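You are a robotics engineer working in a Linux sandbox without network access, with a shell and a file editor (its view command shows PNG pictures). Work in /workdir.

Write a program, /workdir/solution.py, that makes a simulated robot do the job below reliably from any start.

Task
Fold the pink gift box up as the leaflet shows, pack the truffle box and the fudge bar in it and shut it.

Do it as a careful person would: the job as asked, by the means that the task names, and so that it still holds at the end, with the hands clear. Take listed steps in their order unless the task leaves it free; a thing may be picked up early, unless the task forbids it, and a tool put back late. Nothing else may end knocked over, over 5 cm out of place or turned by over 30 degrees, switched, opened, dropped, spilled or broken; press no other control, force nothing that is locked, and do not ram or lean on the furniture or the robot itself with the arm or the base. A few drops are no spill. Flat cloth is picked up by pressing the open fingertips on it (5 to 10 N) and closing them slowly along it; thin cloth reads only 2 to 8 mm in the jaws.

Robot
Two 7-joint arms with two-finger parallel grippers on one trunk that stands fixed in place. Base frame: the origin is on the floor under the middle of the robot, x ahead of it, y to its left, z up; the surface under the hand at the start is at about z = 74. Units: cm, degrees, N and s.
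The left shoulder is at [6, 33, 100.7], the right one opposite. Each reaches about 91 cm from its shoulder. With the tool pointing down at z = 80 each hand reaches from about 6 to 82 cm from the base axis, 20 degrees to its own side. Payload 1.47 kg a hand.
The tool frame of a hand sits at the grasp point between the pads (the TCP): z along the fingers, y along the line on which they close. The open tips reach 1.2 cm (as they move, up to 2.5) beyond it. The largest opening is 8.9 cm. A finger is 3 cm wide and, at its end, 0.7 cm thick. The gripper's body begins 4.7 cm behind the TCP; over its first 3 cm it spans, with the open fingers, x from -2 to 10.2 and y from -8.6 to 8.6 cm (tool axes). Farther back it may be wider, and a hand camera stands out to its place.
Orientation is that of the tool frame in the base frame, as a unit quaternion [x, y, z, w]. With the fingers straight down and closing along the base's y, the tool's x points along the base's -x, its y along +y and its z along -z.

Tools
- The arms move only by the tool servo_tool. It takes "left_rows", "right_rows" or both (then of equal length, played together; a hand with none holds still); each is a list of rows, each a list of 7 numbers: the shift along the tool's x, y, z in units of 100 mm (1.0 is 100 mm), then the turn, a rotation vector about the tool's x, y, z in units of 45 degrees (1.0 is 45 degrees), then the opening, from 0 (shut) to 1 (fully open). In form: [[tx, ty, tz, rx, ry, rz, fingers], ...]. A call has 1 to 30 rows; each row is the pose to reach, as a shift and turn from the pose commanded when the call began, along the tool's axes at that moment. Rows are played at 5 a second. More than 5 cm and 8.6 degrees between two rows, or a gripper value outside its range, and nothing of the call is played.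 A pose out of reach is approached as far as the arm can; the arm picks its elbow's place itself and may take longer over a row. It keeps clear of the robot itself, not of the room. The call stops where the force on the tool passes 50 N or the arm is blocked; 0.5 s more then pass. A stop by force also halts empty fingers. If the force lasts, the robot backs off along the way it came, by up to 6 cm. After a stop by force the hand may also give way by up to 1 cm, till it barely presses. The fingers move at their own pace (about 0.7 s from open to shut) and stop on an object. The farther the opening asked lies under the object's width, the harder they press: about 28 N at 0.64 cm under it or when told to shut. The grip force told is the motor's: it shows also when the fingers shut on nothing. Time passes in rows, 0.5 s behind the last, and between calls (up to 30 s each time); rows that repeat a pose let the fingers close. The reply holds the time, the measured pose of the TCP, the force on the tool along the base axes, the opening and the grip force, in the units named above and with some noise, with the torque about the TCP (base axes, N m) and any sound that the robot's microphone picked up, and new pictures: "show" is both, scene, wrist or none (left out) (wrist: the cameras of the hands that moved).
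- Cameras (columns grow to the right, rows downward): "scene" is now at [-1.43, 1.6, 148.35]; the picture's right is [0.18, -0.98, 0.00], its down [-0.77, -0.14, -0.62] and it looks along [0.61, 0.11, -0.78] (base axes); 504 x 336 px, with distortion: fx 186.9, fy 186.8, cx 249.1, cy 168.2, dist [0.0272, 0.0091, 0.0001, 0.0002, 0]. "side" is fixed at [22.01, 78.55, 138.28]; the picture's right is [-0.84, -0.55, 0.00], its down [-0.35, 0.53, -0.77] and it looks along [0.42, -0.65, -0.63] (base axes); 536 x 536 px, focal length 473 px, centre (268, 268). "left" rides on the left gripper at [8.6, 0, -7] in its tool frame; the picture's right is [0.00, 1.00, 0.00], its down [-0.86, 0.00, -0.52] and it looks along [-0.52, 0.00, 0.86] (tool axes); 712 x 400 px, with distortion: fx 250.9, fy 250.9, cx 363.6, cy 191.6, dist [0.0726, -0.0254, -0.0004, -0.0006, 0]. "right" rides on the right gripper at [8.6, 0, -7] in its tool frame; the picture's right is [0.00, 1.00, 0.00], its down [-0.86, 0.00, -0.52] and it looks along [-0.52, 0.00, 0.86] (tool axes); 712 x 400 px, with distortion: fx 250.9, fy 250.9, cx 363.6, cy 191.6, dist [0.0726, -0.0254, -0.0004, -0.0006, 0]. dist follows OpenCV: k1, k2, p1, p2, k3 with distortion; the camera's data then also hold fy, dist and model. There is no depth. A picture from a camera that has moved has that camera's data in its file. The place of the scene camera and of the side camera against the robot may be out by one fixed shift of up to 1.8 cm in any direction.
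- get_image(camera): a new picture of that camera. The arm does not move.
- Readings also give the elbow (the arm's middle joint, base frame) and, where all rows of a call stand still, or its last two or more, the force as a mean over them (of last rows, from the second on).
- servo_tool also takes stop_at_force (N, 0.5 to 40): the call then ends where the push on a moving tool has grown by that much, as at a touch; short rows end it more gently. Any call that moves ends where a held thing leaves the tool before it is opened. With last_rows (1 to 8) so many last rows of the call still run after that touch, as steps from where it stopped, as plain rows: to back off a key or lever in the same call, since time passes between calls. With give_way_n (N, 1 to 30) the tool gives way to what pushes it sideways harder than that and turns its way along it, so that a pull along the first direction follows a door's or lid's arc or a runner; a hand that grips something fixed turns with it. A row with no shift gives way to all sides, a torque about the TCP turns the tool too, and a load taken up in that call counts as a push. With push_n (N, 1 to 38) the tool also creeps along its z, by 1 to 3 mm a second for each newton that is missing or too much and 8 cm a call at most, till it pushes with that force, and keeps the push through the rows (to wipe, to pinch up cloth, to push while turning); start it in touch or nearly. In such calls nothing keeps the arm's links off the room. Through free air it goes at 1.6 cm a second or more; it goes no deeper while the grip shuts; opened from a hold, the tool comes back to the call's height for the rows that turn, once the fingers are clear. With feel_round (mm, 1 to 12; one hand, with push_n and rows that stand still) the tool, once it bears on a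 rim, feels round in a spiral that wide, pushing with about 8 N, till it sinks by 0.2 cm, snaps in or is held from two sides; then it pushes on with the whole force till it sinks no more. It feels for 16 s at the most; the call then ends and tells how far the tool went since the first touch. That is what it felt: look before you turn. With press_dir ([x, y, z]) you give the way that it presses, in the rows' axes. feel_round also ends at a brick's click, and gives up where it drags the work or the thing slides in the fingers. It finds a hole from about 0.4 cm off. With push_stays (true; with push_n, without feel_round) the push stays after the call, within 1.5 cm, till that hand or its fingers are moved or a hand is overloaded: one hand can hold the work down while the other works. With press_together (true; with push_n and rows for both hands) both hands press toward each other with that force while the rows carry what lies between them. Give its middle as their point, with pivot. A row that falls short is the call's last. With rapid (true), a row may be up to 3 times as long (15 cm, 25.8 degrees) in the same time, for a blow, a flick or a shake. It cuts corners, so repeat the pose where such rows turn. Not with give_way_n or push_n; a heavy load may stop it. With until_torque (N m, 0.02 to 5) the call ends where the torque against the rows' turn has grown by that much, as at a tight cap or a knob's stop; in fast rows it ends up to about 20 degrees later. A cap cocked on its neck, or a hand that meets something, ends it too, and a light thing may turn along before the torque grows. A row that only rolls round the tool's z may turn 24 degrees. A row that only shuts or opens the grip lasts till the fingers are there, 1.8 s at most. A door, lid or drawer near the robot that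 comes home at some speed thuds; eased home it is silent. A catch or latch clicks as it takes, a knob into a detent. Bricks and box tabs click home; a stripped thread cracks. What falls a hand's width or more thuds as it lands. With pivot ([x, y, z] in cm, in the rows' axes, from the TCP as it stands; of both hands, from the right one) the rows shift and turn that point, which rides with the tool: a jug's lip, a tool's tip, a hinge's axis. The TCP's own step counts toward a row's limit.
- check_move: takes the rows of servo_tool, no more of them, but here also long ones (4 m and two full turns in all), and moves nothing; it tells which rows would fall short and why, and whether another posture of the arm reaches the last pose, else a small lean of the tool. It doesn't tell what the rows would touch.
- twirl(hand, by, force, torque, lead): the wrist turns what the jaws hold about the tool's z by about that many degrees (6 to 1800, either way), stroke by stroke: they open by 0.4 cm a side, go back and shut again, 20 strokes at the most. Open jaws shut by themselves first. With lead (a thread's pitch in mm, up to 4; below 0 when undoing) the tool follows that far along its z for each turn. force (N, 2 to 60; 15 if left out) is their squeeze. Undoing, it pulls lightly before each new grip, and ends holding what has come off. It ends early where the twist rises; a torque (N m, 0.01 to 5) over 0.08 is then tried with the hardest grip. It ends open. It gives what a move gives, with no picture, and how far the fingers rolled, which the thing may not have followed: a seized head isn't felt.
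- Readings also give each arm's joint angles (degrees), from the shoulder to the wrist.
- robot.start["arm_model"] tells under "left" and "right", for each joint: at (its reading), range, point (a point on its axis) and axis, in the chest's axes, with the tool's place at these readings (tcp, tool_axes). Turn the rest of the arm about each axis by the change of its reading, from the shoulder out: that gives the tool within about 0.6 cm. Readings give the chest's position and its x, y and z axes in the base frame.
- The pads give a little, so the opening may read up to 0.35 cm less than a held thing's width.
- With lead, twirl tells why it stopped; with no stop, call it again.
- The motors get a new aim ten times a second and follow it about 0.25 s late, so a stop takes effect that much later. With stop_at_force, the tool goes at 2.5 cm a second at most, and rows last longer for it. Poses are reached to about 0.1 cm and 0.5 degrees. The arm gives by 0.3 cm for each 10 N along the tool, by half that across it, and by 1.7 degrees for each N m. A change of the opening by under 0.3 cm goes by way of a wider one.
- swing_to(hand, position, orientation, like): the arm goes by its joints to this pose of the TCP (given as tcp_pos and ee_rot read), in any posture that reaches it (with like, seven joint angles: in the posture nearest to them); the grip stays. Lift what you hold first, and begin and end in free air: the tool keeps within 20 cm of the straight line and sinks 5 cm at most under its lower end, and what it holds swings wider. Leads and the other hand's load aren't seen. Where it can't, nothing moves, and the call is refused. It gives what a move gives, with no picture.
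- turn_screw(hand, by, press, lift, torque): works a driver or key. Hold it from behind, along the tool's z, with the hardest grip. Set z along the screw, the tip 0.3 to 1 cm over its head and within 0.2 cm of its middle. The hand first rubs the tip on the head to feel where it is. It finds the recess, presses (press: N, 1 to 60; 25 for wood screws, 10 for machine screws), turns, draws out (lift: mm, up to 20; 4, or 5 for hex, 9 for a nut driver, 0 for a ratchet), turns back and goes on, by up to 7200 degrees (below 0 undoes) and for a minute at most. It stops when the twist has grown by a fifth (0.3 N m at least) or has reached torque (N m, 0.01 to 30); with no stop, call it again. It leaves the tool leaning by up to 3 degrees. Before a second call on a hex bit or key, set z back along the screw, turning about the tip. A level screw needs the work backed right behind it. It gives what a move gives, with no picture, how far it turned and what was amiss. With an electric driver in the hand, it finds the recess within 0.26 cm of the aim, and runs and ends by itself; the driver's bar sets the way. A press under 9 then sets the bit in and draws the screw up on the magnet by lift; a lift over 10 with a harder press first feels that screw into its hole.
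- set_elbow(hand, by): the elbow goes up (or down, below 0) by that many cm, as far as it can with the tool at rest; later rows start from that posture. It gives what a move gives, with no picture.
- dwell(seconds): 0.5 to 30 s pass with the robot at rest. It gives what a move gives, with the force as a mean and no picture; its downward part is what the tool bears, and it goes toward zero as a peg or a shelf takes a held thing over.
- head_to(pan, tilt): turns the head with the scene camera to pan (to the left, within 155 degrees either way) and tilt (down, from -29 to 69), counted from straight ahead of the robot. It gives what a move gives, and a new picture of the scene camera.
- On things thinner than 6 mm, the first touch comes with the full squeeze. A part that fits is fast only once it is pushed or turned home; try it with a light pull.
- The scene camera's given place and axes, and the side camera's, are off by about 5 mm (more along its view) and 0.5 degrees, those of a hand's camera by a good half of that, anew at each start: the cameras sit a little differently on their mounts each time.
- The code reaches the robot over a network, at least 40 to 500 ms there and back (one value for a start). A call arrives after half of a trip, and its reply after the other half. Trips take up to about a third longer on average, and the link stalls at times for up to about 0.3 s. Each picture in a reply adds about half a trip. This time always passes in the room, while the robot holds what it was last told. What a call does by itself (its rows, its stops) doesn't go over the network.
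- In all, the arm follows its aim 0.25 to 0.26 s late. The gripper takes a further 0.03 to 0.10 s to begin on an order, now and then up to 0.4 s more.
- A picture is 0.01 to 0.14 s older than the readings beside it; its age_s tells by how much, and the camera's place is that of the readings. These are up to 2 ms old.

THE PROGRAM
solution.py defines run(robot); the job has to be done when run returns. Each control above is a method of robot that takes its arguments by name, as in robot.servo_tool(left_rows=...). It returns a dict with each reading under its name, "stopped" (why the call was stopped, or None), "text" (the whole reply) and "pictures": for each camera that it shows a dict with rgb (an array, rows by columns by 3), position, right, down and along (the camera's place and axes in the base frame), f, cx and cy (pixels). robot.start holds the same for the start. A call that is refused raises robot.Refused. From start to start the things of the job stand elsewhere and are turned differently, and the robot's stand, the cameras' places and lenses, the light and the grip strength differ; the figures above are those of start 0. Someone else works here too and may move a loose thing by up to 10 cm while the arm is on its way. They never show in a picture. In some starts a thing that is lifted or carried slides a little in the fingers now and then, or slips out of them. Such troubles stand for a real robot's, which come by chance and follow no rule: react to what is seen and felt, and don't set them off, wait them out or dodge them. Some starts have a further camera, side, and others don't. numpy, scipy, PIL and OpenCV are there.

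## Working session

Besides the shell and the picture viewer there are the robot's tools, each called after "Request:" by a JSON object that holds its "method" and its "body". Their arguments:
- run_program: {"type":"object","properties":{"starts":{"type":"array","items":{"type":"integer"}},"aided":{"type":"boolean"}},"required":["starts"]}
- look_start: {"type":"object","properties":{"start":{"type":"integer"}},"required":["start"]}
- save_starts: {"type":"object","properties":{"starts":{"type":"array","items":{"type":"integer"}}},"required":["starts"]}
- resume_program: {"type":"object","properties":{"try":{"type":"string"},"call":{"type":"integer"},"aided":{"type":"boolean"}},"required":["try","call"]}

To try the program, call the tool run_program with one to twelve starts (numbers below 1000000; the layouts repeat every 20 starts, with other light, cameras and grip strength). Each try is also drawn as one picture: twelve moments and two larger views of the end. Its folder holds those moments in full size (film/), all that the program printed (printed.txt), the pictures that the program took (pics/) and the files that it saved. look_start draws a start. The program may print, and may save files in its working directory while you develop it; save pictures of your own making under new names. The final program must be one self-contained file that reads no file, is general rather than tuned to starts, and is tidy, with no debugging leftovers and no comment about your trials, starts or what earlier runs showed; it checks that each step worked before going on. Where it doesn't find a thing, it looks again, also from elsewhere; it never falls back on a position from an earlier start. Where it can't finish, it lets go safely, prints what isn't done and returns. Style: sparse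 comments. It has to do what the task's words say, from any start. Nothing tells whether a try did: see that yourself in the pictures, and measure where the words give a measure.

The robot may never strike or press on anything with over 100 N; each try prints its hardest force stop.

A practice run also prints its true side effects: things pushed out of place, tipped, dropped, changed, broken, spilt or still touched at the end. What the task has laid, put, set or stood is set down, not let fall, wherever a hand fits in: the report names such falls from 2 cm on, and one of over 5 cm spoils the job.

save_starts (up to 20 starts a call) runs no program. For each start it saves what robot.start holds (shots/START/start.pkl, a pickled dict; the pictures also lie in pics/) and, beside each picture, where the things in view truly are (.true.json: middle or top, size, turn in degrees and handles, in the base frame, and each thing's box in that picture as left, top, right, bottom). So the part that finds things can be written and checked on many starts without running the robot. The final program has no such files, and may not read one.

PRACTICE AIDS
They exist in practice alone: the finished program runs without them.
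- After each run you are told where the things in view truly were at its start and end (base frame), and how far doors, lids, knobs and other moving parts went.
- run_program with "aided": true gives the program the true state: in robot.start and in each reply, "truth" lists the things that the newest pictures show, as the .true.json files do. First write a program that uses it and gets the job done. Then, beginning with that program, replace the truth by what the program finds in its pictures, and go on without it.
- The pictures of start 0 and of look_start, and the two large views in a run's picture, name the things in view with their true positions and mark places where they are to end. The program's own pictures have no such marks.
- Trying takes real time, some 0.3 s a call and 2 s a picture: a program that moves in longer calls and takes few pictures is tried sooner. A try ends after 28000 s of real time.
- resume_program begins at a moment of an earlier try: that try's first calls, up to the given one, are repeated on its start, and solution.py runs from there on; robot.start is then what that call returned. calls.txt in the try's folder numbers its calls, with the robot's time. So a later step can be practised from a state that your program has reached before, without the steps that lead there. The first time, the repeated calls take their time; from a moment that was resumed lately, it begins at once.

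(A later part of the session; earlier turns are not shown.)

Request:
{"method": "run_program", "body": {"starts": [148,141,157,154,149,153,147,151,145,140]}}

```text
start 148: the program ran to its end; ended at 750 s after 392 calls; force stops 1, the hardest at 50 N; side effects: none; picture: runs/078_start148/film.png
truly, at the start (base frame, cm): pink gift box middle [43.6, 17.2, 74.1], turned -126.0 degrees; truffle box middle [53.4, -16.3, 76.1], turned 90.0 degrees; pink gift box inside top [43.9, 16.9, 74.3], turned -126.0 degrees; fudge bar middle [42.4, -16.9, 76.1], turned 96.0 degrees; marble slab middle [47.9, -16.6, 74.6], turned 93.0 degrees; pink gift box front wall middle [35.7, 23.0, 74.1], turned to 0.0 degrees (shut 90.0, open 0.0); pink gift box right lid wing middle [52.2, -4.2, 74.1], turned to 0.0 degrees (shut 90.0, open 0.0); pink gift box right back ear middle [43.4, 0.6, 74.1], turned to 0.0 degrees (shut 90.0, open 0.0); pink gift box left outer wall middle [51.9, 28.4, 74.1], turned to 0.0 degrees (shut 90.0, open 0.0); pink gift box back wall middle [51.5, 11.3, 74.1], turned to -0.0 degrees (shut 90.0, open 0.0); pink gift box left front ear middle [43.8, 33.8, 74.1], turned to -0.0 degrees (shut 90.0, open 0.0); pink gift box right outer wall middle [35.3, 5.9, 74.1], turned to 0.0 degrees (shut 90.0, open 0.0); pink gift box right front ear middle [27.8, 12.0, 74.1], turned to -0.0 degrees (shut 90.0, open 0.0); pink gift box left wall top middle [54.0, 31.2, 74.1], turned to 0.0 degrees (shut 90.0, open 0.0); pink gift box right inner wall middle [31.2, 0.3, 74.1], turned to 0.0 degrees (shut 90.0, open 0.0); pink gift box left back ear middle [59.4, 22.3, 74.1], turned to 0.0 degrees (shut 90.0, open 0.0)
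truly, at the end (base frame, cm): pink gift box middle [51.8, 13.1, 74.1], turned -75.0 degrees; truffle box middle [51.2, 16.4, 75.2], turned -165.0 degrees; pink gift box inside top [52.2, 13.2, 74.3], turned -75.0 degrees; fudge bar middle [53.1, 10.3, 75.2], turned -165.0 degrees; marble slab middle [47.9, -16.6, 74.6], turned 93.0 degrees; pink gift box left wall top middle [49.1, 23.2, 80.5], turned to 80.1 degrees (shut 90.0, open 0.0); pink gift box right wall top middle [54.6, 2.9, 80.5], turned to 82.5 degrees (shut 90.0, open 0.0); pink gift box right front ear middle [50.9, 1.9, 77.3], turned to 89.6 degrees (shut 90.0, open 0.0); pink gift box left outer wall middle [49.0, 23.5, 77.3], turned to 89.6 degrees (shut 90.0, open 0.0); pink gift box left back ear middle [52.6, 24.2, 77.1], turned to 89.6 degrees (shut 90.0, open 0.0); pink gift box left lid wing middle [49.2, 22.5, 77.9], turned to 89.0 degrees (shut 90.0, open 0.0); pink gift box left inner wall middle [49.2, 22.9, 77.5], turned to 99.2 degrees (shut 90.0, open 0.0); pink gift box right outer wall middle [54.7, 2.6, 77.3], turned to 89.6 degrees (shut 90.0, open 0.0); pink gift box right lid wing middle [54.4, 3.7, 77.9], turned to 89.0 degrees (shut 90.0, open 0.0); pink gift box right inner wall middle [54.5, 3.3, 77.4], turned to 96.8 degrees (shut 90.0, open 0.0); pink gift box left front ear middle [45.4, 22.2, 77.3], turned to 89.6 degrees (shut 90.0, open 0.0)
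truly, parts that move: pink gift box front wall turns from 90 (shut) to 0 (open) degrees: 0 at the start, 0 to 158.8 on the way, 87.4 at the end; pink gift box right lid wing turns from 90 (shut) to 0 (open) degrees: 0 at the start, -0.1 to 89.6 on the way, 89 at the end; pink gift box right back ear turns from 90 (shut) to 0 (open) degrees: 0 at the start, -2 to 137.6 on the way, 89.6 at the end; pink gift box left outer wall turns from 90 (shut) to 0 (open) degrees: 0 at the start, -0.6 to 90.4 on the way, 89.6 at the end; pink gift box back wall turns from 90 (shut) to 0 (open) degrees: -0 at the start, -0 to 136.1 on the way, 91.2 at the end; pink gift box left front ear turns from 90 (shut) to 0 (open) degrees: -0 at the start, -70 to 165.4 on the way, 89.6 at the end; pink gift box right outer wall turns from 90 (shut) to 0 (open) degrees: 0 at the start, 0 to 90.6 on the way, 89.6 at the end; pink gift box right front ear turns from 90 (shut) to 0 (open) degrees: -0 at the start, -70 to 165 on the way, 89.6 at the end
The box is folded, packed and shut.

start 141: the program ran to its end; ended at 576 s after 330 calls; force stops 0; side effects: none; picture: runs/078_start141/film.png
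truly, at the start (base frame, cm): pink gift box middle [48.7, 17.8, 74.1], turned -156.0 degrees; truffle box middle [59.9, -24.4, 76.1], turned 92.0 degrees; pink gift box inside top [48.8, 17.5, 74.3], turned -156.0 degrees; fudge bar middle [48.9, -25.3, 76.1], turned 98.0 degrees; pink gift box front wall middle [44.7, 26.8, 74.1], turned to 0.0 degrees (shut 90.0, open 0.0); pink gift box right front ear middle [32.4, 21.3, 74.1], turned to -0.0 degrees (shut 90.0, open 0.0); pink gift box right outer wall middle [35.9, 12.2, 74.1], turned to 0.0 degrees (shut 90.0, open 0.0); marble slab middle [54.4, -24.8, 74.6], turned 95.0 degrees; pink gift box right wall top middle [32.7, 10.8, 74.1], turned to 0.0 degrees (shut 90.0, open 0.0); pink gift box back wall middle [52.6, 8.9, 74.1], turned to -0.0 degrees (shut 90.0, open 0.0); pink gift box right lid wing middle [45.5, -5.0, 74.1], turned to 0.0 degrees (shut 90.0, open 0.0); pink gift box right inner wall middle [29.5, 9.4, 74.1], turned to 0.0 degrees (shut 90.0, open 0.0); pink gift box right back ear middle [40.2, 3.6, 74.1], turned to 0.0 degrees (shut 90.0, open 0.0); pink gift box left front ear middle [57.1, 32.1, 74.1], turned to -0.0 degrees (shut 90.0, open 0.0); pink gift box left outer wall middle [61.5, 23.5, 74.1], turned to 0.0 degrees (shut 90.0, open 0.0); pink gift box tuck flap middle [60.2, -8.5, 74.1], turned to -0.0 degrees (shut 90.0, open 0.0)
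truly, at the end (base frame, cm): pink gift box middle [48.4, 14.5, 74.1], turned -86.0 degrees; truffle box middle [59.9, -24.4, 76.1], turned 92.0 degrees; pink gift box inside top [48.8, 14.5, 74.3], turned -86.0 degrees; fudge bar middle [48.9, -25.3, 76.1], turned 98.0 degrees; pink gift box left lid wing middle [55.0, 27.0, 87.1], turned to 1.0 degrees (shut 90.0, open 0.0); pink gift box right lid wing middle [56.6, 2.9, 87.1], turned to 0.1 degrees (shut 90.0, open 0.0); pink gift box left wall top middle [47.8, 25.0, 80.5], turned to 79.3 degrees (shut 90.0, open 0.0); pink gift box right wall top middle [49.1, 4.0, 80.5], turned to 80.8 degrees (shut 90.0, open 0.0); pink gift box right front ear middle [45.1, 3.8, 77.5], turned to 89.5 degrees (shut 90.0, open 0.0); pink gift box left outer wall middle [47.8, 25.3, 77.3], turned to 89.6 degrees (shut 90.0, open 0.0); pink gift box left front ear middle [43.8, 24.7, 77.5], turned to 89.5 degrees (shut 90.0, open 0.0); pink gift box right outer wall middle [49.1, 3.7, 77.3], turned to 89.6 degrees (shut 90.0, open 0.0); pink gift box left inner wall middle [47.8, 24.6, 77.5], turned to 99.9 degrees (shut 90.0, open 0.0); pink gift box right inner wall middle [49.1, 4.4, 77.5], turned to 98.4 degrees (shut 90.0, open 0.0); pink gift box left back ear middle [51.6, 25.2, 77.4], turned to 89.6 degrees (shut 90.0, open 0.0); pink gift box right back ear middle [52.9, 4.2, 77.4], turned to 89.6 degrees (shut 90.0, open 0.0)
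truly, parts that move: pink gift box front wall turns from 90 (shut) to 0 (open) degrees: 0 at the start, -0.3 to 158.4 on the way, 84.1 at the end; pink gift box right front ear turns from 90 (shut) to 0 (open) degrees: -0 at the start, -68.6 to 164.1 on the way, 89.5 at the end; pink gift box right outer wall turns from 90 (shut) to 0 (open) degrees: 0 at the start, 0 to 90.4 on the way, 89.6 at the end; pink gift box right wall top turns from 90 (shut) to 0 (open) degrees: 0 at the start, 0 to 95.2 on the way, 80.8 at the end; pink gift box back wall turns from 90 (shut) to 0 (open) degrees: -0 at the start, -0 to 136.4 on the way, 86.4 at the end; pink gift box right lid wing turns from 90 (shut) to 0 (open) degrees: 0 at the start, 0 to 0.2 on the way, 0.1 at the end; pink gift box right inner wall turns from 90 (shut) to 0 (open) degrees: 0 at the start, 0 to 110.3 on the way, 98.4 at the end; pink gift box right back ear turns from 90 (shut) to 0 (open) degrees: 0 at the start, -2.3 to 133.8 on the way, 89.6 at the end
packing the truffle box: the truffle box is gone
packing the truffle box: the truffle box is gone
packing the truffle box: the truffle box is gone
packing the truffle box: the truffle box is gone
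Not done: packing the truffle box, packing the fudge bar, shutting the lid

start 157: the program ran to its end; ended at 694 s after 356 calls; force stops 0; side effects: none; picture: runs/078_start157/film.png
truly, at the start (base frame, cm): pink gift box middle [51.3, 15.0, 74.1], turned 9.0 degrees; truffle box middle [47.3, -14.4, 76.1], turned -72.0 degrees; pink gift box inside top [51.2, 15.4, 74.3], turned 9.0 degrees; fudge bar middle [57.6, -10.5, 76.1], turned -66.0 degrees; marble slab middle [52.5, -12.5, 74.6], turned -69.0 degrees; pink gift box left back ear middle [36.5, 22.5, 74.1], turned to 0.0 degrees (shut 90.0, open 0.0); pink gift box left outer wall middle [37.4, 12.9, 74.1], turned to 0.0 degrees (shut 90.0, open 0.0); pink gift box back wall middle [49.8, 24.7, 74.1], turned to -0.0 degrees (shut 90.0, open 0.0); pink gift box left wall top middle [34.0, 12.3, 74.1], turned to 0.0 degrees (shut 90.0, open 0.0); pink gift box left lid wing middle [36.3, 32.5, 74.1], turned to 0.0 degrees (shut 90.0, open 0.0); pink gift box left inner wall middle [30.6, 11.8, 74.1], turned to 0.0 degrees (shut 90.0, open 0.0); pink gift box left front ear middle [39.4, 3.4, 74.1], turned to -0.0 degrees (shut 90.0, open 0.0); pink gift box lid middle [48.3, 34.2, 74.1], turned to 0.0 degrees (shut 90.0, open 0.0); pink gift box front wall middle [52.8, 5.3, 74.1], turned to 0.0 degrees (shut 90.0, open 0.0); pink gift box right back ear middle [63.1, 26.6, 74.1], turned to 0.0 degrees (shut 90.0, open 0.0); pink gift box tuck flap middle [46.9, 43.4, 74.1], turned to -0.0 degrees (shut 90.0, open 0.0)
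truly, at the end (base frame, cm): pink gift box middle [52.2, 14.9, 74.1], turned -74.0 degrees; truffle box middle [51.0, 18.2, 75.2], turned 15.0 degrees; pink gift box inside top [52.6, 15.0, 74.3], turned -74.0 degrees; fudge bar middle [52.8, 12.1, 75.2], turned 16.0 degrees; marble slab middle [52.5, -12.5, 74.6], turned -69.0 degrees; pink gift box left wall top middle [49.3, 25.0, 80.5], turned to 79.4 degrees (shut 90.0, open 0.0); pink gift box right wall top middle [55.0, 4.8, 80.5], turned to 82.3 degrees (shut 90.0, open 0.0); pink gift box right front ear middle [51.3, 3.8, 77.3], turned to 89.6 degrees (shut 90.0, open 0.0); pink gift box left outer wall middle [49.2, 25.4, 77.3], turned to 89.7 degrees (shut 90.0, open 0.0); pink gift box left back ear middle [52.8, 26.0, 77.1], turned to 89.6 degrees (shut 90.0, open 0.0); pink gift box left lid wing middle [49.5, 24.3, 77.9], turned to 89.0 degrees (shut 90.0, open 0.0); pink gift box left inner wall middle [49.4, 24.7, 77.5], turned to 99.8 degrees (shut 90.0, open 0.0); pink gift box right outer wall middle [55.1, 4.5, 77.3], turned to 89.6 degrees (shut 90.0, open 0.0); pink gift box right lid wing middle [54.8, 5.5, 77.9], turned to 89.0 degrees (shut 90.0, open 0.0); pink gift box left front ear middle [45.7, 24.0, 77.3], turned to 89.6 degrees (shut 90.0, open 0.0); pink gift box right inner wall middle [54.9, 5.2, 77.4], turned to 97.0 degrees (shut 90.0, open 0.0)
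truly, parts that move: pink gift box left back ear turns from 90 (shut) to 0 (open) degrees: 0 at the start, -1.3 to 134.8 on the way, 89.6 at the end; pink gift box left outer wall turns from 90 (shut) to 0 (open) degrees: 0 at the start, -0.9 to 90.4 on the way, 89.7 at the end; pink gift box back wall turns from 90 (shut) to 0 (open) degrees: -0 at the start, -0 to 135.3 on the way, 91.2 at the end; pink gift box left wall top turns from 90 (shut) to 0 (open) degrees: 0 at the start, -0.2 to 90.9 on the way, 79.4 at the end; pink gift box left lid wing turns from 90 (shut) to 0 (open) degrees: 0 at the start, 0 to 89.6 on the way, 89 at the end; pink gift box left inner wall turns from 90 (shut) to 0 (open) degrees: 0 at the start, 0 to 110 on the way, 99.8 at the end; pink gift box left front ear turns from 90 (shut) to 0 (open) degrees: -0 at the start, -68.2 to 165.9 on the way, 89.6 at the end; pink gift box lid turns from 90 (shut) to 0 (open) degrees: 0 at the start, -1.6 to 90.9 on the way, 90.8 at the end
The box is folded, packed and shut.

start 154: the program ran to its end; ended at 731 s after 392 calls; force stops 1, the hardest at 50 N; side effects: none; picture: runs/078_start154/film.png
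truly, at the start (base frame, cm): pink gift box middle [46.5, 26.8, 74.1], turned -115.0 degrees; truffle box middle [48.3, -12.8, 76.1], turned 172.0 degrees; pink gift box inside top [46.8, 26.6, 74.3], turned -115.0 degrees; fudge bar middle [47.3, -23.8, 76.1], turned 178.0 degrees; marble slab middle [47.8, -18.3, 74.6], turned 175.0 degrees; pink gift box front wall middle [37.6, 30.9, 74.1], turned to 0.0 degrees (shut 90.0, open 0.0); pink gift box right inner wall middle [37.7, 7.8, 74.1], turned to 0.0 degrees (shut 90.0, open 0.0); pink gift box right back ear middle [49.6, 10.5, 74.1], turned to 0.0 degrees (shut 90.0, open 0.0); pink gift box right front ear middle [32.0, 18.6, 74.1], turned to -0.0 degrees (shut 90.0, open 0.0); pink gift box right wall top middle [39.2, 10.9, 74.1], turned to 0.0 degrees (shut 90.0, open 0.0); pink gift box right lid wing middle [59.2, 7.6, 74.1], turned to 0.0 degrees (shut 90.0, open 0.0); pink gift box right outer wall middle [40.6, 14.1, 74.1], turned to 0.0 degrees (shut 90.0, open 0.0); pink gift box left front ear middle [43.3, 43.1, 74.1], turned to -0.0 degrees (shut 90.0, open 0.0); pink gift box left outer wall middle [52.3, 39.5, 74.1], turned to 0.0 degrees (shut 90.0, open 0.0); pink gift box back wall middle [55.4, 22.7, 74.1], turned to -0.0 degrees (shut 90.0, open 0.0); pink gift box left wall top middle [53.8, 42.7, 74.1], turned to 0.0 degrees (shut 90.0, open 0.0)
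truly, at the end (base frame, cm): pink gift box middle [51.7, 13.2, 74.1], turned -76.0 degrees; truffle box middle [51.6, 16.6, 75.2], turned 13.0 degrees; pink gift box inside top [52.0, 13.3, 74.3], turned -76.0 degrees; fudge bar middle [52.7, 10.5, 75.2], turned -166.0 degrees; marble slab middle [47.8, -18.3, 74.6], turned 175.0 degrees; pink gift box left wall top middle [49.0, 23.4, 80.5], turned to 81.0 degrees (shut 90.0, open 0.0); pink gift box right wall top middle [54.3, 3.0, 80.4], turned to 91.9 degrees (shut 90.0, open 0.0); pink gift box right front ear middle [50.6, 2.1, 77.3], turned to 89.6 degrees (shut 90.0, open 0.0); pink gift box left outer wall middle [49.0, 23.7, 77.3], turned to 89.6 degrees (shut 90.0, open 0.0); pink gift box left back ear middle [52.5, 24.3, 77.1], turned to 89.6 degrees (shut 90.0, open 0.0); pink gift box left lid wing middle [49.2, 22.6, 77.9], turned to 89.0 degrees (shut 90.0, open 0.0); pink gift box left inner wall middle [49.1, 23.0, 77.5], turned to 98.3 degrees (shut 90.0, open 0.0); pink gift box right outer wall middle [54.4, 2.7, 77.3], turned to 89.6 degrees (shut 90.0, open 0.0); pink gift box left front ear middle [45.3, 22.4, 77.3], turned to 89.6 degrees (shut 90.0, open 0.0); pink gift box right lid wing middle [54.0, 3.7, 77.9], turned to 88.9 degrees (shut 90.0, open 0.0); pink gift box right inner wall middle [54.2, 3.4, 77.3], turned to 87.6 degrees (shut 90.0, open 0.0)
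truly, parts that move: pink gift box front wall turns from 90 (shut) to 0 (open) degrees: 0 at the start, 0 to 158 on the way, 87.1 at the end; pink gift box right inner wall turns from 90 (shut) to 0 (open) degrees: 0 at the start, 0 to 110.4 on the way, 87.6 at the end; pink gift box right back ear turns from 90 (shut) to 0 (open) degrees: 0 at the start, -1.8 to 136.6 on the way, 89.6 at the end; pink gift box right front ear turns from 90 (shut) to 0 (open) degrees: -0 at the start, -66.5 to 167 on the way, 89.6 at the end; pink gift box right wall top turns from 90 (shut) to 0 (open) degrees: 0 at the start, 0 to 98.6 on the way, 91.9 at the end; pink gift box right lid wing turns from 90 (shut) to 0 (open) degrees: 0 at the start, 0 to 89.3 on the way, 88.9 at the end; pink gift box right outer wall turns from 90 (shut) to 0 (open) degrees: 0 at the start, 0 to 90.7 on the way, 89.6 at the end; pink gift box left front ear turns from 90 (shut) to 0 (open) degrees: -0 at the start, -66.5 to 166.3 on the way, 89.6 at the end
The box is folded, packed and shut.

start 149: the program ran to its end; ended at 740 s after 368 calls; force stops 0; side effects: none; picture: runs/078_start149/film.png
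truly, at the start (base frame, cm): pink gift box middle [56.9, 33.1, 74.1], turned -53.0 degrees; truffle box middle [55.3, -14.2, 76.1], turned 3.0 degrees; pink gift box inside top [57.3, 33.3, 74.3], turned -53.0 degrees; fudge bar middle [54.1, -3.3, 76.1], turned 10.0 degrees; pink gift box left outer wall middle [48.5, 44.2, 74.1], turned to 0.0 degrees (shut 90.0, open 0.0); pink gift box left wall top middle [46.4, 47.0, 74.1], turned to 0.0 degrees (shut 90.0, open 0.0); pink gift box left front ear middle [41.1, 38.0, 74.1], turned to -0.0 degrees (shut 90.0, open 0.0); pink gift box left inner wall middle [44.3, 49.7, 74.1], turned to 0.0 degrees (shut 90.0, open 0.0); pink gift box left back ear middle [56.5, 49.7, 74.1], turned to 0.0 degrees (shut 90.0, open 0.0); pink gift box front wall middle [49.2, 27.2, 74.1], turned to 0.0 degrees (shut 90.0, open 0.0); pink gift box back wall middle [64.8, 39.0, 74.1], turned to -0.0 degrees (shut 90.0, open 0.0); pink gift box left lid wing middle [65.3, 54.5, 74.1], turned to 0.0 degrees (shut 90.0, open 0.0); pink gift box lid middle [72.4, 44.8, 74.1], turned to 0.0 degrees (shut 90.0, open 0.0); pink gift box right outer wall middle [65.4, 21.9, 74.1], turned to 0.0 degrees (shut 90.0, open 0.0); pink gift box right front ear middle [57.4, 16.5, 74.1], turned to -0.0 degrees (shut 90.0, open 0.0); marble slab middle [54.7, -8.8, 74.6], turned 6.0 degrees
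truly, at the end (base frame, cm): pink gift box middle [53.0, 17.0, 74.1], turned -80.0 degrees; truffle box middle [52.9, 20.2, 75.2], turned 10.0 degrees; fudge bar middle [53.9, 14.0, 75.2], turned 10.0 degrees; pink gift box left wall top middle [51.1, 27.3, 80.5], turned to 79.6 degrees (shut 90.0, open 0.0); marble slab middle [54.7, -8.8, 74.6], turned 6.0 degrees; pink gift box right wall top middle [54.8, 6.6, 80.5], turned to 79.3 degrees (shut 90.0, open 0.0); pink gift box left outer wall middle [51.1, 27.6, 77.3], turned to 89.6 degrees (shut 90.0, open 0.0); pink gift box left lid wing middle [51.2, 26.5, 77.9], turned to 89.0 degrees (shut 90.0, open 0.0); pink gift box left inner wall middle [51.2, 27.0, 77.5], turned to 99.7 degrees (shut 90.0, open 0.0); pink gift box left back ear middle [54.7, 27.9, 77.1], turned to 89.6 degrees (shut 90.0, open 0.0); pink gift box left front ear middle [47.3, 26.6, 77.3], turned to 89.6 degrees (shut 90.0, open 0.0); pink gift box right outer wall middle [54.9, 6.3, 77.3], turned to 89.7 degrees (shut 90.0, open 0.0); pink gift box right lid wing middle [54.6, 7.4, 77.9], turned to 89.1 degrees (shut 90.0, open 0.0); pink gift box right inner wall middle [54.7, 7.0, 77.5], turned to 99.9 degrees (shut 90.0, open 0.0); pink gift box lid middle [53.0, 17.0, 80.2], turned to 90.9 degrees (shut 90.0, open 0.0); pink gift box front wall middle [46.2, 15.8, 77.3], turned to 86.7 degrees (shut 90.0, open 0.0)
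truly, parts that move: pink gift box left outer wall turns from 90 (shut) to 0 (open) degrees: 0 at the start, -1.1 to 90.5 on the way, 89.6 at the end; pink gift box left wall top turns from 90 (shut) to 0 (open) degrees: 0 at the start, -0.2 to 90.8 on the way, 79.6 at the end; pink gift box left front ear turns from 90 (shut) to 0 (open) degrees: -0 at the start, -45.8 to 169 on the way, 89.6 at the end; pink gift box left inner wall turns from 90 (shut) to 0 (open) degrees: 0 at the start, 0 to 110.1 on the way, 99.7 at the end; pink gift box left back ear turns from 90 (shut) to 0 (open) degrees: 0 at the start, -2.9 to 133.8 on the way, 89.6 at the end; pink gift box front wall turns from 90 (shut) to 0 (open) degrees: 0 at the start, 0 to 151.9 on the way, 86.7 at the end; pink gift box back wall turns from 90 (shut) to 0 (open) degrees: -0 at the start, -0 to 137.1 on the way, 91.2 at the end; pink gift box left lid wing turns from 90 (shut) to 0 (open) degrees: 0 at the start, -0.1 to 89 on the way, 89 at the end
The box is folded, packed and shut.

start 153: the program ran to its end; ended at 666 s after 338 calls; force stops 0; side effects: none; picture: runs/078_start153/film.png
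truly, at the start (base frame, cm): pink gift box middle [44.9, 22.1, 74.1], turned -9.0 degrees; truffle box middle [49.7, -10.6, 76.1], turned 126.0 degrees; pink gift box inside top [45.0, 22.5, 74.3], turned -9.0 degrees; fudge bar middle [41.2, -17.6, 76.1], turned 132.0 degrees; pink gift box back wall middle [46.4, 31.8, 74.1], turned to -0.0 degrees (shut 90.0, open 0.0); marble slab middle [45.5, -14.1, 74.6], turned 129.0 degrees; pink gift box front wall middle [43.5, 12.4, 74.1], turned to 0.0 degrees (shut 90.0, open 0.0); pink gift box right outer wall middle [58.8, 20.0, 74.1], turned to 0.0 degrees (shut 90.0, open 0.0); pink gift box right back ear middle [59.7, 29.6, 74.1], turned to 0.0 degrees (shut 90.0, open 0.0); pink gift box left outer wall middle [31.1, 24.2, 74.1], turned to 0.0 degrees (shut 90.0, open 0.0); pink gift box left back ear middle [33.0, 33.6, 74.1], turned to 0.0 degrees (shut 90.0, open 0.0); pink gift box lid middle [47.8, 41.3, 74.1], turned to 0.0 degrees (shut 90.0, open 0.0); pink gift box right wall top middle [62.2, 19.5, 74.1], turned to 0.0 degrees (shut 90.0, open 0.0); pink gift box right front ear middle [56.8, 10.5, 74.1], turned to -0.0 degrees (shut 90.0, open 0.0); pink gift box left wall top middle [27.6, 24.7, 74.1], turned to 0.0 degrees (shut 90.0, open 0.0); pink gift box left front ear middle [30.2, 14.5, 74.1], turned to -0.0 degrees (shut 90.0, open 0.0)
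truly, at the end (base frame, cm): pink gift box middle [51.1, 13.1, 74.1], turned -76.0 degrees; truffle box middle [50.8, 16.2, 75.2], turned 14.0 degrees; pink gift box inside top [51.5, 13.2, 74.3], turned -76.0 degrees; fudge bar middle [52.2, 10.0, 75.2], turned 14.0 degrees; marble slab middle [45.5, -14.1, 74.6], turned 129.0 degrees; pink gift box left wall top middle [48.5, 23.3, 80.5], turned to 82.1 degrees (shut 90.0, open 0.0); pink gift box right wall top middle [53.7, 2.9, 80.5], turned to 82.7 degrees (shut 90.0, open 0.0); pink gift box right front ear middle [50.1, 2.0, 77.3], turned to 89.6 degrees (shut 90.0, open 0.0); pink gift box left outer wall middle [48.5, 23.6, 77.3], turned to 89.6 degrees (shut 90.0, open 0.0); pink gift box left back ear middle [52.0, 24.2, 77.1], turned to 89.6 degrees (shut 90.0, open 0.0); pink gift box left lid wing middle [48.7, 22.5, 77.9], turned to 89.0 degrees (shut 90.0, open 0.0); pink gift box left inner wall middle [48.6, 22.9, 77.4], turned to 97.2 degrees (shut 90.0, open 0.0); pink gift box right outer wall middle [53.8, 2.6, 77.3], turned to 89.6 degrees (shut 90.0, open 0.0); pink gift box right lid wing middle [53.5, 3.7, 77.9], turned to 89.0 degrees (shut 90.0, open 0.0); pink gift box left front ear middle [44.9, 22.4, 77.3], turned to 89.6 degrees (shut 90.0, open 0.0); pink gift box right inner wall middle [53.6, 3.3, 77.4], turned to 96.6 degrees (shut 90.0, open 0.0)
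truly, parts that move: pink gift box back wall turns from 90 (shut) to 0 (open) degrees: -0 at the start, -0 to 136.2 on the way, 91.2 at the end; pink gift box front wall turns from 90 (shut) to 0 (open) degrees: 0 at the start, 0 to 158.1 on the way, 87.3 at the end; pink gift box right outer wall turns from 90 (shut) to 0 (open) degrees: 0 at the start, 0 to 90.6 on the way, 89.6 at the end; pink gift box right back ear turns from 90 (shut) to 0 (open) degrees: 0 at the start, -2.1 to 133.1 on the way, 89.6 at the end; pink gift box left outer wall turns from 90 (shut) to 0 (open) degrees: 0 at the start, -1 to 90.6 on the way, 89.6 at the end; pink gift box left back ear turns from 90 (shut) to 0 (open) degrees: 0 at the start, -2.1 to 137.9 on the way, 89.6 at the end; pink gift box lid turns from 90 (shut) to 0 (open) degrees: 0 at the start, -0.6 to 90.9 on the way, 90.8 at the end; pink gift box right wall top turns from 90 (shut) to 0 (open) degrees: 0 at the start, 0 to 99 on the way, 82.7 at the end
The box is folded, packed and shut.

start 147: the program ran to its end; ended at 790 s after 373 calls; force stops 0; side effects: none; picture: runs/078_start147/film.png
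truly, at the start (base frame, cm): pink gift box middle [48.2, 17.1, 74.1], turned -87.0 degrees; truffle box middle [61.8, -11.3, 76.1], turned 131.0 degrees; pink gift box inside top [48.6, 17.1, 74.3], turned -87.0 degrees; fudge bar middle [54.0, -19.1, 76.1], turned 138.0 degrees; pink gift box right inner wall middle [49.5, -3.8, 74.1], turned to 0.0 degrees (shut 90.0, open 0.0); pink gift box right wall top middle [49.3, -0.3, 74.1], turned to 0.0 degrees (shut 90.0, open 0.0); marble slab middle [57.9, -15.2, 74.6], turned 135.0 degrees; pink gift box front wall middle [38.5, 16.5, 74.1], turned to 0.0 degrees (shut 90.0, open 0.0); pink gift box right outer wall middle [49.1, 3.1, 74.1], turned to 0.0 degrees (shut 90.0, open 0.0); pink gift box right front ear middle [39.4, 3.1, 74.1], turned to -0.0 degrees (shut 90.0, open 0.0); pink gift box left front ear middle [37.8, 30.0, 74.1], turned to -0.0 degrees (shut 90.0, open 0.0); pink gift box left outer wall middle [47.4, 31.1, 74.1], turned to 0.0 degrees (shut 90.0, open 0.0); pink gift box left wall top middle [47.2, 34.6, 74.1], turned to 0.0 degrees (shut 90.0, open 0.0); pink gift box right back ear middle [58.7, 4.2, 74.1], turned to 0.0 degrees (shut 90.0, open 0.0); pink gift box back wall middle [58.0, 17.7, 74.1], turned to -0.0 degrees (shut 90.0, open 0.0); pink gift box left inner wall middle [47.0, 38.0, 74.1], turned to 0.0 degrees (shut 90.0, open 0.0)
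truly, at the end (base frame, cm): pink gift box middle [51.1, 13.2, 74.1], turned -75.0 degrees; truffle box middle [50.4, 16.3, 75.2], turned -164.0 degrees; pink gift box inside top [51.5, 13.3, 74.3], turned -75.0 degrees; fudge bar middle [52.4, 10.3, 75.2], turned 16.0 degrees; pink gift box left wall top middle [48.3, 23.3, 80.5], turned to 79.3 degrees (shut 90.0, open 0.0); pink gift box right wall top middle [53.9, 3.1, 80.5], turned to 81.4 degrees (shut 90.0, open 0.0); marble slab middle [57.9, -15.2, 74.6], turned 135.0 degrees; pink gift box right front ear middle [50.2, 2.1, 77.3], turned to 89.6 degrees (shut 90.0, open 0.0); pink gift box left outer wall middle [48.2, 23.7, 77.3], turned to 89.7 degrees (shut 90.0, open 0.0); pink gift box left back ear middle [51.7, 24.3, 77.1], turned to 89.6 degrees (shut 90.0, open 0.0); pink gift box left lid wing middle [48.4, 22.6, 77.9], turned to 89.1 degrees (shut 90.0, open 0.0); pink gift box left inner wall middle [48.4, 23.0, 77.5], turned to 100.0 degrees (shut 90.0, open 0.0); pink gift box right outer wall middle [54.0, 2.8, 77.3], turned to 89.6 degrees (shut 90.0, open 0.0); pink gift box left front ear middle [44.6, 22.3, 77.3], turned to 89.6 degrees (shut 90.0, open 0.0); pink gift box right lid wing middle [53.6, 3.8, 77.9], turned to 89.0 degrees (shut 90.0, open 0.0); pink gift box right inner wall middle [53.8, 3.4, 77.4], turned to 97.8 degrees (shut 90.0, open 0.0)
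truly, parts that move: pink gift box right inner wall turns from 90 (shut) to 0 (open) degrees: 0 at the start, 0 to 108.6 on the way, 97.8 at the end; pink gift box right wall top turns from 90 (shut) to 0 (open) degrees: 0 at the start, 0 to 96.5 on the way, 81.4 at the end; pink gift box front wall turns from 90 (shut) to 0 (open) degrees: 0 at the start, 0 to 157.9 on the way, 87.4 at the end; pink gift box right outer wall turns from 90 (shut) to 0 (open) degrees: 0 at the start, 0 to 90.5 on the way, 89.6 at the end; pink gift box right front ear turns from 90 (shut) to 0 (open) degrees: -0 at the start, -65.8 to 166.4 on the way, 89.6 at the end; pink gift box left front ear turns from 90 (shut) to 0 (open) degrees: -0 at the start, -65.8 to 167 on the way, 89.6 at the end; pink gift box left outer wall turns from 90 (shut) to 0 (open) degrees: 0 at the start, -0.6 to 90.4 on the way, 89.7 at the end; pink gift box left wall top turns from 90 (shut) to 0 (open) degrees: 0 at the start, -0.2 to 90.7 on the way, 79.3 at the end
The box is folded, packed and shut.

start 151: the program ran to its end; ended at 657 s after 341 calls; force stops 0; side effects: none; picture: runs/078_start151/film.png
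truly, at the start (base frame, cm): pink gift box middle [48.2, 10.3, 74.1], turned -4.0 degrees; truffle box middle [60.8, -27.8, 76.1], turned 5.0 degrees; pink gift box inside top [48.3, 10.7, 74.3], turned -4.0 degrees; fudge bar middle [59.3, -16.9, 76.1], turned 11.0 degrees; marble slab middle [60.1, -22.3, 74.6], turned 8.0 degrees; pink gift box left outer wall middle [34.3, 11.3, 74.1], turned to -0.0 degrees (shut 90.0, open 0.0); pink gift box left wall top middle [30.8, 11.5, 74.1], turned to -0.0 degrees (shut 90.0, open 0.0); pink gift box left back ear middle [35.5, 20.9, 74.1], turned to 0.0 degrees (shut 90.0, open 0.0); pink gift box left inner wall middle [27.4, 11.8, 74.1], turned to -0.0 degrees (shut 90.0, open 0.0); pink gift box left front ear middle [34.1, 1.6, 74.1], turned to -0.0 degrees (shut 90.0, open 0.0); pink gift box front wall middle [47.6, 0.6, 74.1], turned to 0.0 degrees (shut 90.0, open 0.0); pink gift box back wall middle [48.9, 20.1, 74.1], turned to -0.0 degrees (shut 90.0, open 0.0); pink gift box right front ear middle [61.0, -0.2, 74.1], turned to -0.0 degrees (shut 90.0, open 0.0); pink gift box left lid wing middle [37.6, 30.7, 74.1], turned to 0.0 degrees (shut 90.0, open 0.0); pink gift box lid middle [49.6, 29.7, 74.1], turned to 0.0 degrees (shut 90.0, open 0.0); pink gift box right outer wall middle [62.2, 9.4, 74.1], turned to 0.0 degrees (shut 90.0, open 0.0)
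truly, at the end (base frame, cm): pink gift box middle [51.5, 13.2, 74.1], turned -74.0 degrees; truffle box middle [50.5, 16.6, 75.2], turned 16.0 degrees; pink gift box inside top [51.8, 13.3, 74.3], turned -74.0 degrees; fudge bar middle [52.4, 10.4, 75.2], turned 17.0 degrees; pink gift box left wall top middle [48.6, 23.3, 80.5], turned to 79.7 degrees (shut 90.0, open 0.0); pink gift box right wall top middle [54.4, 3.1, 80.4], turned to 92.4 degrees (shut 90.0, open 0.0); pink gift box right front ear middle [50.7, 2.0, 77.3], turned to 89.6 degrees (shut 90.0, open 0.0); pink gift box left outer wall middle [48.5, 23.6, 77.3], turned to 89.6 degrees (shut 90.0, open 0.0); pink gift box left back ear middle [52.0, 24.3, 77.1], turned to 89.6 degrees (shut 90.0, open 0.0); pink gift box left lid wing middle [48.7, 22.5, 77.9], turned to 89.1 degrees (shut 90.0, open 0.0); pink gift box left inner wall middle [48.7, 22.9, 77.5], turned to 99.5 degrees (shut 90.0, open 0.0); pink gift box right outer wall middle [54.5, 2.8, 77.3], turned to 89.6 degrees (shut 90.0, open 0.0); pink gift box right lid wing middle [54.1, 3.8, 77.9], turned to 89.0 degrees (shut 90.0, open 0.0); pink gift box left front ear middle [44.9, 22.2, 77.3], turned to 89.6 degrees (shut 90.0, open 0.0); pink gift box right inner wall middle [54.3, 3.4, 77.3], turned to 87.0 degrees (shut 90.0, open 0.0); marble slab middle [60.1, -22.3, 74.6], turned 8.0 degrees
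truly, parts that move: pink gift box left outer wall turns from 90 (shut) to 0 (open) degrees: -0 at the start, -0.7 to 90.4 on the way, 89.6 at the end; pink gift box left wall top turns from 90 (shut) to 0 (open) degrees: -0 at the start, -0.2 to 90.8 on the way, 79.7 at the end; pink gift box left back ear turns from 90 (shut) to 0 (open) degrees: 0 at the start, -2.3 to 137.2 on the way, 89.6 at the end; pink gift box left inner wall turns from 90 (shut) to 0 (open) degrees: -0 at the start, -0 to 109.9 on the way, 99.5 at the end; pink gift box left front ear turns from 90 (shut) to 0 (open) degrees: -0 at the start, -69.9 to 165.2 on the way, 89.6 at the end; pink gift box front wall turns from 90 (shut) to 0 (open) degrees: 0 at the start, 0 to 158.8 on the way, 87.3 at the end; pink gift box back wall turns from 90 (shut) to 0 (open) degrees: -0 at the start, -0 to 136.4 on the way, 91.2 at the end; pink gift box right front ear turns from 90 (shut) to 0 (open) degrees: -0 at the start, -69.9 to 164.6 on the way, 89.6 at the end
The box is folded, packed and shut.

start 145: the program ran to its end; ended at 776 s after 363 calls; force stops 0; side effects: none; picture: runs/078_start145/film.png
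truly, at the start (base frame, cm): pink gift box middle [58.2, 23.1, 74.1], turned -92.0 degrees; truffle box middle [50.2, -12.4, 76.1], turned 165.0 degrees; pink gift box inside top [58.6, 23.1, 74.3], turned -92.0 degrees; fudge bar middle [48.0, -23.2, 76.1], turned 172.0 degrees; marble slab middle [49.1, -17.8, 74.6], turned 168.0 degrees; pink gift box right inner wall middle [57.5, 2.2, 74.1], turned to 0.0 degrees (shut 90.0, open 0.0); pink gift box front wall middle [48.4, 23.5, 74.1], turned to 0.0 degrees (shut 90.0, open 0.0); pink gift box right wall top middle [57.6, 5.7, 74.1], turned to 0.0 degrees (shut 90.0, open 0.0); pink gift box right front ear middle [48.1, 10.0, 74.1], turned to -0.0 degrees (shut 90.0, open 0.0); pink gift box left front ear middle [49.0, 36.9, 74.1], turned to -0.0 degrees (shut 90.0, open 0.0); pink gift box right outer wall middle [57.7, 9.1, 74.1], turned to 0.0 degrees (shut 90.0, open 0.0); pink gift box left outer wall middle [58.7, 37.1, 74.1], turned to 0.0 degrees (shut 90.0, open 0.0); pink gift box right back ear middle [67.4, 9.3, 74.1], turned to 0.0 degrees (shut 90.0, open 0.0); pink gift box left wall top middle [58.8, 40.6, 74.1], turned to 0.0 degrees (shut 90.0, open 0.0); pink gift box left inner wall middle [58.9, 44.0, 74.1], turned to 0.0 degrees (shut 90.0, open 0.0); pink gift box back wall middle [68.0, 22.8, 74.1], turned to -0.0 degrees (shut 90.0, open 0.0)
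truly, at the end (base frame, cm): pink gift box middle [51.1, 13.0, 74.1], turned -74.0 degrees; truffle box middle [50.6, 16.3, 75.2], turned 14.0 degrees; pink gift box inside top [51.5, 13.1, 74.3], turned -74.0 degrees; fudge bar middle [52.3, 10.4, 75.2], turned 16.0 degrees; marble slab middle [49.1, -17.8, 74.6], turned 168.0 degrees; pink gift box left wall top middle [48.2, 23.1, 80.5], turned to 80.1 degrees (shut 90.0, open 0.0); pink gift box right wall top middle [54.0, 2.9, 80.5], turned to 81.7 degrees (shut 90.0, open 0.0); pink gift box right front ear middle [50.3, 1.9, 77.3], turned to 89.6 degrees (shut 90.0, open 0.0); pink gift box left outer wall middle [48.1, 23.5, 77.3], turned to 89.6 degrees (shut 90.0, open 0.0); pink gift box left back ear middle [51.7, 24.1, 77.1], turned to 89.6 degrees (shut 90.0, open 0.0); pink gift box left lid wing middle [48.4, 22.4, 77.9], turned to 89.0 degrees (shut 90.0, open 0.0); pink gift box left inner wall middle [48.3, 22.8, 77.5], turned to 99.2 degrees (shut 90.0, open 0.0); pink gift box right outer wall middle [54.1, 2.6, 77.3], turned to 89.6 degrees (shut 90.0, open 0.0); pink gift box right lid wing middle [53.7, 3.6, 77.9], turned to 89.0 degrees (shut 90.0, open 0.0); pink gift box right inner wall middle [53.9, 3.3, 77.4], turned to 97.6 degrees (shut 90.0, open 0.0); pink gift box left front ear middle [44.6, 22.1, 77.3], turned to 89.6 degrees (shut 90.0, open 0.0)
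truly, parts that move: pink gift box right inner wall turns from 90 (shut) to 0 (open) degrees: 0 at the start, 0 to 109.6 on the way, 97.6 at the end; pink gift box front wall turns from 90 (shut) to 0 (open) degrees: 0 at the start, 0 to 157.7 on the way, 87.3 at the end; pink gift box right wall top turns from 90 (shut) to 0 (open) degrees: 0 at the start, 0 to 98.7 on the way, 81.7 at the end; pink gift box right front ear turns from 90 (shut) to 0 (open) degrees: -0 at the start, -65.5 to 165.3 on the way, 89.6 at the end; pink gift box left front ear turns from 90 (shut) to 0 (open) degrees: -0 at the start, -65.5 to 165.3 on the way, 89.6 at the end; pink gift box right outer wall turns from 90 (shut) to 0 (open) degrees: 0 at the start, 0 to 90.8 on the way, 89.6 at the end; pink gift box left outer wall turns from 90 (shut) to 0 (open) degrees: 0 at the start, -1.4 to 90.4 on the way, 89.6 at the end; pink gift box right back ear turns from 90 (shut) to 0 (open) degrees: 0 at the start, -2.3 to 133.9 on the way, 89.6 at the end
The box is folded, packed and shut.

start 140: the program ran to its end; ended at 781 s after 425 calls; force stops 0; side effects: none; picture: runs/078_start140/film.png
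truly, at the start (base frame, cm): pink gift box middle [53.9, 31.4, 74.1], turned -119.0 degrees; truffle box middle [66.0, -7.1, 76.1], turned 136.0 degrees; pink gift box inside top [54.2, 31.2, 74.3], turned -119.0 degrees; fudge bar middle [58.9, -15.5, 76.1], turned 143.0 degrees; pink gift box front wall middle [45.3, 36.2, 74.1], turned to 0.0 degrees (shut 90.0, open 0.0); pink gift box right front ear middle [38.9, 24.3, 74.1], turned to -0.0 degrees (shut 90.0, open 0.0); pink gift box right outer wall middle [47.0, 19.2, 74.1], turned to 0.0 degrees (shut 90.0, open 0.0); pink gift box right wall top middle [45.4, 16.1, 74.1], turned to 0.0 degrees (shut 90.0, open 0.0); pink gift box right inner wall middle [43.7, 13.1, 74.1], turned to 0.0 degrees (shut 90.0, open 0.0); pink gift box left front ear middle [52.0, 47.9, 74.1], turned to -0.0 degrees (shut 90.0, open 0.0); pink gift box back wall middle [62.4, 26.6, 74.1], turned to -0.0 degrees (shut 90.0, open 0.0); pink gift box right back ear middle [55.7, 14.9, 74.1], turned to 0.0 degrees (shut 90.0, open 0.0); pink gift box left outer wall middle [60.7, 43.6, 74.1], turned to 0.0 degrees (shut 90.0, open 0.0); green napkin middle [73.7, -78.5, 76.1], its own corners [[79.0, -79.2, 74.1], [75.8, -88.6, 75.1], [68.7, -83.6, 74.9], [72.6, -66.3, 74.0]], 21% lying open; pink gift box left wall top middle [62.4, 46.7, 74.1], turned to 0.0 degrees (shut 90.0, open 0.0); pink gift box left back ear middle [68.9, 38.5, 74.1], turned to 0.0 degrees (shut 90.0, open 0.0)
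truly, at the end (base frame, cm): pink gift box middle [51.2, 12.8, 74.1], turned -76.0 degrees; truffle box middle [50.1, 16.0, 75.2], turned -166.0 degrees; pink gift box inside top [51.6, 12.9, 74.3], turned -76.0 degrees; fudge bar middle [52.2, 10.1, 75.2], turned -166.0 degrees; pink gift box left wall top middle [48.6, 23.0, 80.5], turned to 79.5 degrees (shut 90.0, open 0.0); pink gift box right wall top middle [53.9, 2.6, 80.5], turned to 81.7 degrees (shut 90.0, open 0.0); pink gift box right front ear middle [50.2, 1.7, 77.3], turned to 89.6 degrees (shut 90.0, open 0.0); pink gift box left outer wall middle [48.5, 23.3, 77.3], turned to 89.6 degrees (shut 90.0, open 0.0); pink gift box left back ear middle [52.1, 23.9, 77.1], turned to 89.6 degrees (shut 90.0, open 0.0); pink gift box left lid wing middle [48.8, 22.3, 77.9], turned to 89.0 degrees (shut 90.0, open 0.0); pink gift box left inner wall middle [48.7, 22.7, 77.5], turned to 99.8 degrees (shut 90.0, open 0.0); pink gift box right outer wall middle [54.0, 2.3, 77.3], turned to 89.6 degrees (shut 90.0, open 0.0); pink gift box left front ear middle [44.9, 22.1, 77.3], turned to 89.6 degrees (shut 90.0, open 0.0); pink gift box right lid wing middle [53.6, 3.4, 77.9], turned to 89.0 degrees (shut 90.0, open 0.0); pink gift box right inner wall middle [53.8, 3.0, 77.4], turned to 97.6 degrees (shut 90.0, open 0.0); marble slab middle [62.5, -11.3, 74.6], turned 139.0 degrees
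truly, parts that move: pink gift box front wall turns from 90 (shut) to 0 (open) degrees: 0 at the start, 0 to 156.7 on the way, 87.4 at the end; pink gift box right front ear turns from 90 (shut) to 0 (open) degrees: -0 at the start, -62.4 to 166 on the way, 89.6 at the end; pink gift box right outer wall turns from 90 (shut) to 0 (open) degrees: 0 at the start, 0 to 90.7 on the way, 89.6 at the end; pink gift box right wall top turns from 90 (shut) to 0 (open) degrees: 0 at the start, 0 to 98.9 on the way, 81.7 at the end; pink gift box right inner wall turns from 90 (shut) to 0 (open) degrees: 0 at the start, 0 to 109.8 on the way, 97.6 at the end; pink gift box left front ear turns from 90 (shut) to 0 (open) degrees: -0 at the start, -62.4 to 165.8 on the way, 89.6 at the end; pink gift box back wall turns from 90 (shut) to 0 (open) degrees: -0 at the start, -0 to 136.8 on the way, 91.2 at the end; pink gift box right back ear turns from 90 (shut) to 0 (open) degrees: 0 at the start, -2.7 to 133 on the way, 89.6 at the end
folding the front wall up: the front wall stayed flat
The box is folded, packed and shut.
```

```bash
cd /workdir/runs/078_start141; ls pics | grep png | tail -32 | tr '\n' ' '; cat /workdir/dev/pic.py | head -30; sed -n 1,75p /workdir/dev/eyes.py
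```

```text
260_right.png 277_left.png 278_right.png 280_left.png 281_right.png 290_left.png 291_right.png 309_left.png 310_right.png 312_right.png 318_right.png 323_left.png 324_right.png 325_scene.png 326_left.png 327_right.png 329_right.png 334_right.png 339_left.png 340_right.png 341_scene.png 342_left.png 343_right.png 345_right.png 350_right.png 355_left.png 356_right.png 357_scene.png 358_left.png 359_right.png 361_right.png 366_right.png import sys,glob,re
from tools import *
def pictures(tag):
    run=sorted(glob.glob('/workdir/runs/%s*'%tag))[-1]
    calls=[(int(l.split()[0]),float(l.split()[1])) for l in open(run+'/calls.txt') if l.split()[0].isdigit() and ('get_image' in l or 'head_to' in l)]
    fs=sorted(glob.glob(run+'/pics/*.png'),key=lambda f:int(os.path.basename(f).split('_')[0]))
    return [(t,n,f) for (n,t),f in zip(calls[::-1],fs[::-1])][::-1]
if __name__=='__main__':
    P=pictures(sys.argv[1]); ims=[]
    for spec in sys.argv[3:]:
        t,cam,*crop=spec.split(':')
        tt,n,f=min([p for p in P if p[2].endswith(cam+'.png')],key=lambda p:abs(p[0]-float(t)))
        im=cv2.imread(f)[:,:,::-1]
        if crop:
            x0,y0,x1,y1=map(int,crop[0].split(',')); im=im[y0:y1,x0:x1]
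        print(os.path.basename(f),tt,'call',n); ims.append(im)
    save('a.png',montage(ims,2),float(sys.argv[2]))


NAMES = list(PANELS)
SWEEP = {"front": (0, 100), "back": (0, 95), "ear": (-60, 100), "outer": (0, 95), "top": (0, 90), "inner": (0, 100),
         "lid": (-5, 90), "tuck": (0, 105), "wing": (0, 95)}
MAP_CORNER, MAP_STEP = np.array([-25.0, -14.0]), 0.05


def sweep(name):
    return [{name: angle} for angle in steps(*SWEEP[name.split()[-1]], 5)]


def carried_by(name):
    """The panel and all that hang on it."""
    return [name] + [n for child in NAMES if PANELS[child][0] == name for n in carried_by(child)]


def draw_blank():
    labels = np.full((930, 1000), -1, np.int16)
    for i, name in enumerate(NAMES):
        cv2.fillPoly(labels, [np.round((np.array(PANELS[name][3]) - MAP_CORNER) / MAP_STEP).astype(np.int32)], i)
    return labels


LABELS = draw_blank()
MOVES = {name: np.isin(NAMES, carried_by(name)) for name in NAMES}


def label_at(uv):
    cell = np.clip(np.round((uv - MAP_CORNER) / MAP_STEP), 0, np.array(LABELS.shape[::-1]) - 1).astype(int)
    return LABELS[cell[..., 1], cell[..., 0]]


def sample_outlines():
    rows = []
    for i, name in enumerate(NAMES):
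        shape = np.array(PANELS[name][3], float)
        for a, b in zip(shape, np.roll(shape, -1, 0)):
            n = int(round(np.linalg.norm(b - a) / 0.9))
            rows += [(i, *(a + (b - a) * (k + 0.5) / n), z, *unit(b - a), 0) for k in range(n) for z in (0, CARD)]
    rows = np.array(rows)
    return rows[:, 0].astype(int), rows[:, 1:4], rows[:, 4:]


EDGE_PANEL, EDGE_POINT, EDGE_WAY = sample_outlines()
FACE_POINT = flat([p for p in product(np.arange(-23, 24, 2.3), np.arange(-12, 31, 2.3)) if label_at(np.array(p)) >= 0])
FACE_PANEL = label_at(FACE_POINT[:, :2])


def placed(box):
    R, t = map(np.array, zip(*[box.placing(name) for name in NAMES]))
    return box.R @ R, box.at(t)


def first_hit(R, t, origin, rays):
    """How far each ray goes to the card, and whether it ends on a face rather than a cut edge."""
    o, d = np.einsum("pji,pj->pi", R, origin - t)[:, None], rays @ R
    near = np.where(o[..., 2] > CARD / 2, CARD, 0.0)
    depths = []
    for z in (near, CARD / 2, CARD - near):
        s = (z - o[..., 2]) / np.where(np.abs(d[..., 2]) > 1e-6, d[..., 2], 1e-6)
        hit = label_at(o[..., :2] + s[..., None] * d[..., :2]) == np.arange(len(NAMES))[:, None]
        depths.append(np.where(hit & (s > 0), s, np.inf).min(0))
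    depth = np.min(depths, 0)
    return depth, depths[0] < depth + 0.6


def sample(image, uv, border=0.0):
    flat_uv = np.asarray(uv, np.float32).reshape(-1, 2)
    padded = np.pad(flat_uv, ((0, 1000 - len(flat_uv) % 1000), (0, 0))).reshape(-1, 1000, 2)
    values = cv2.remap(image, padded, None, cv2.INTER_LINEAR, borderValue=border)
    return values.reshape(-1, *image.shape[2:])[:len(flat_uv)].reshape(*np.shape(uv)[:-1], *image.shape[2:])


def between(value, low, high, soft):
```

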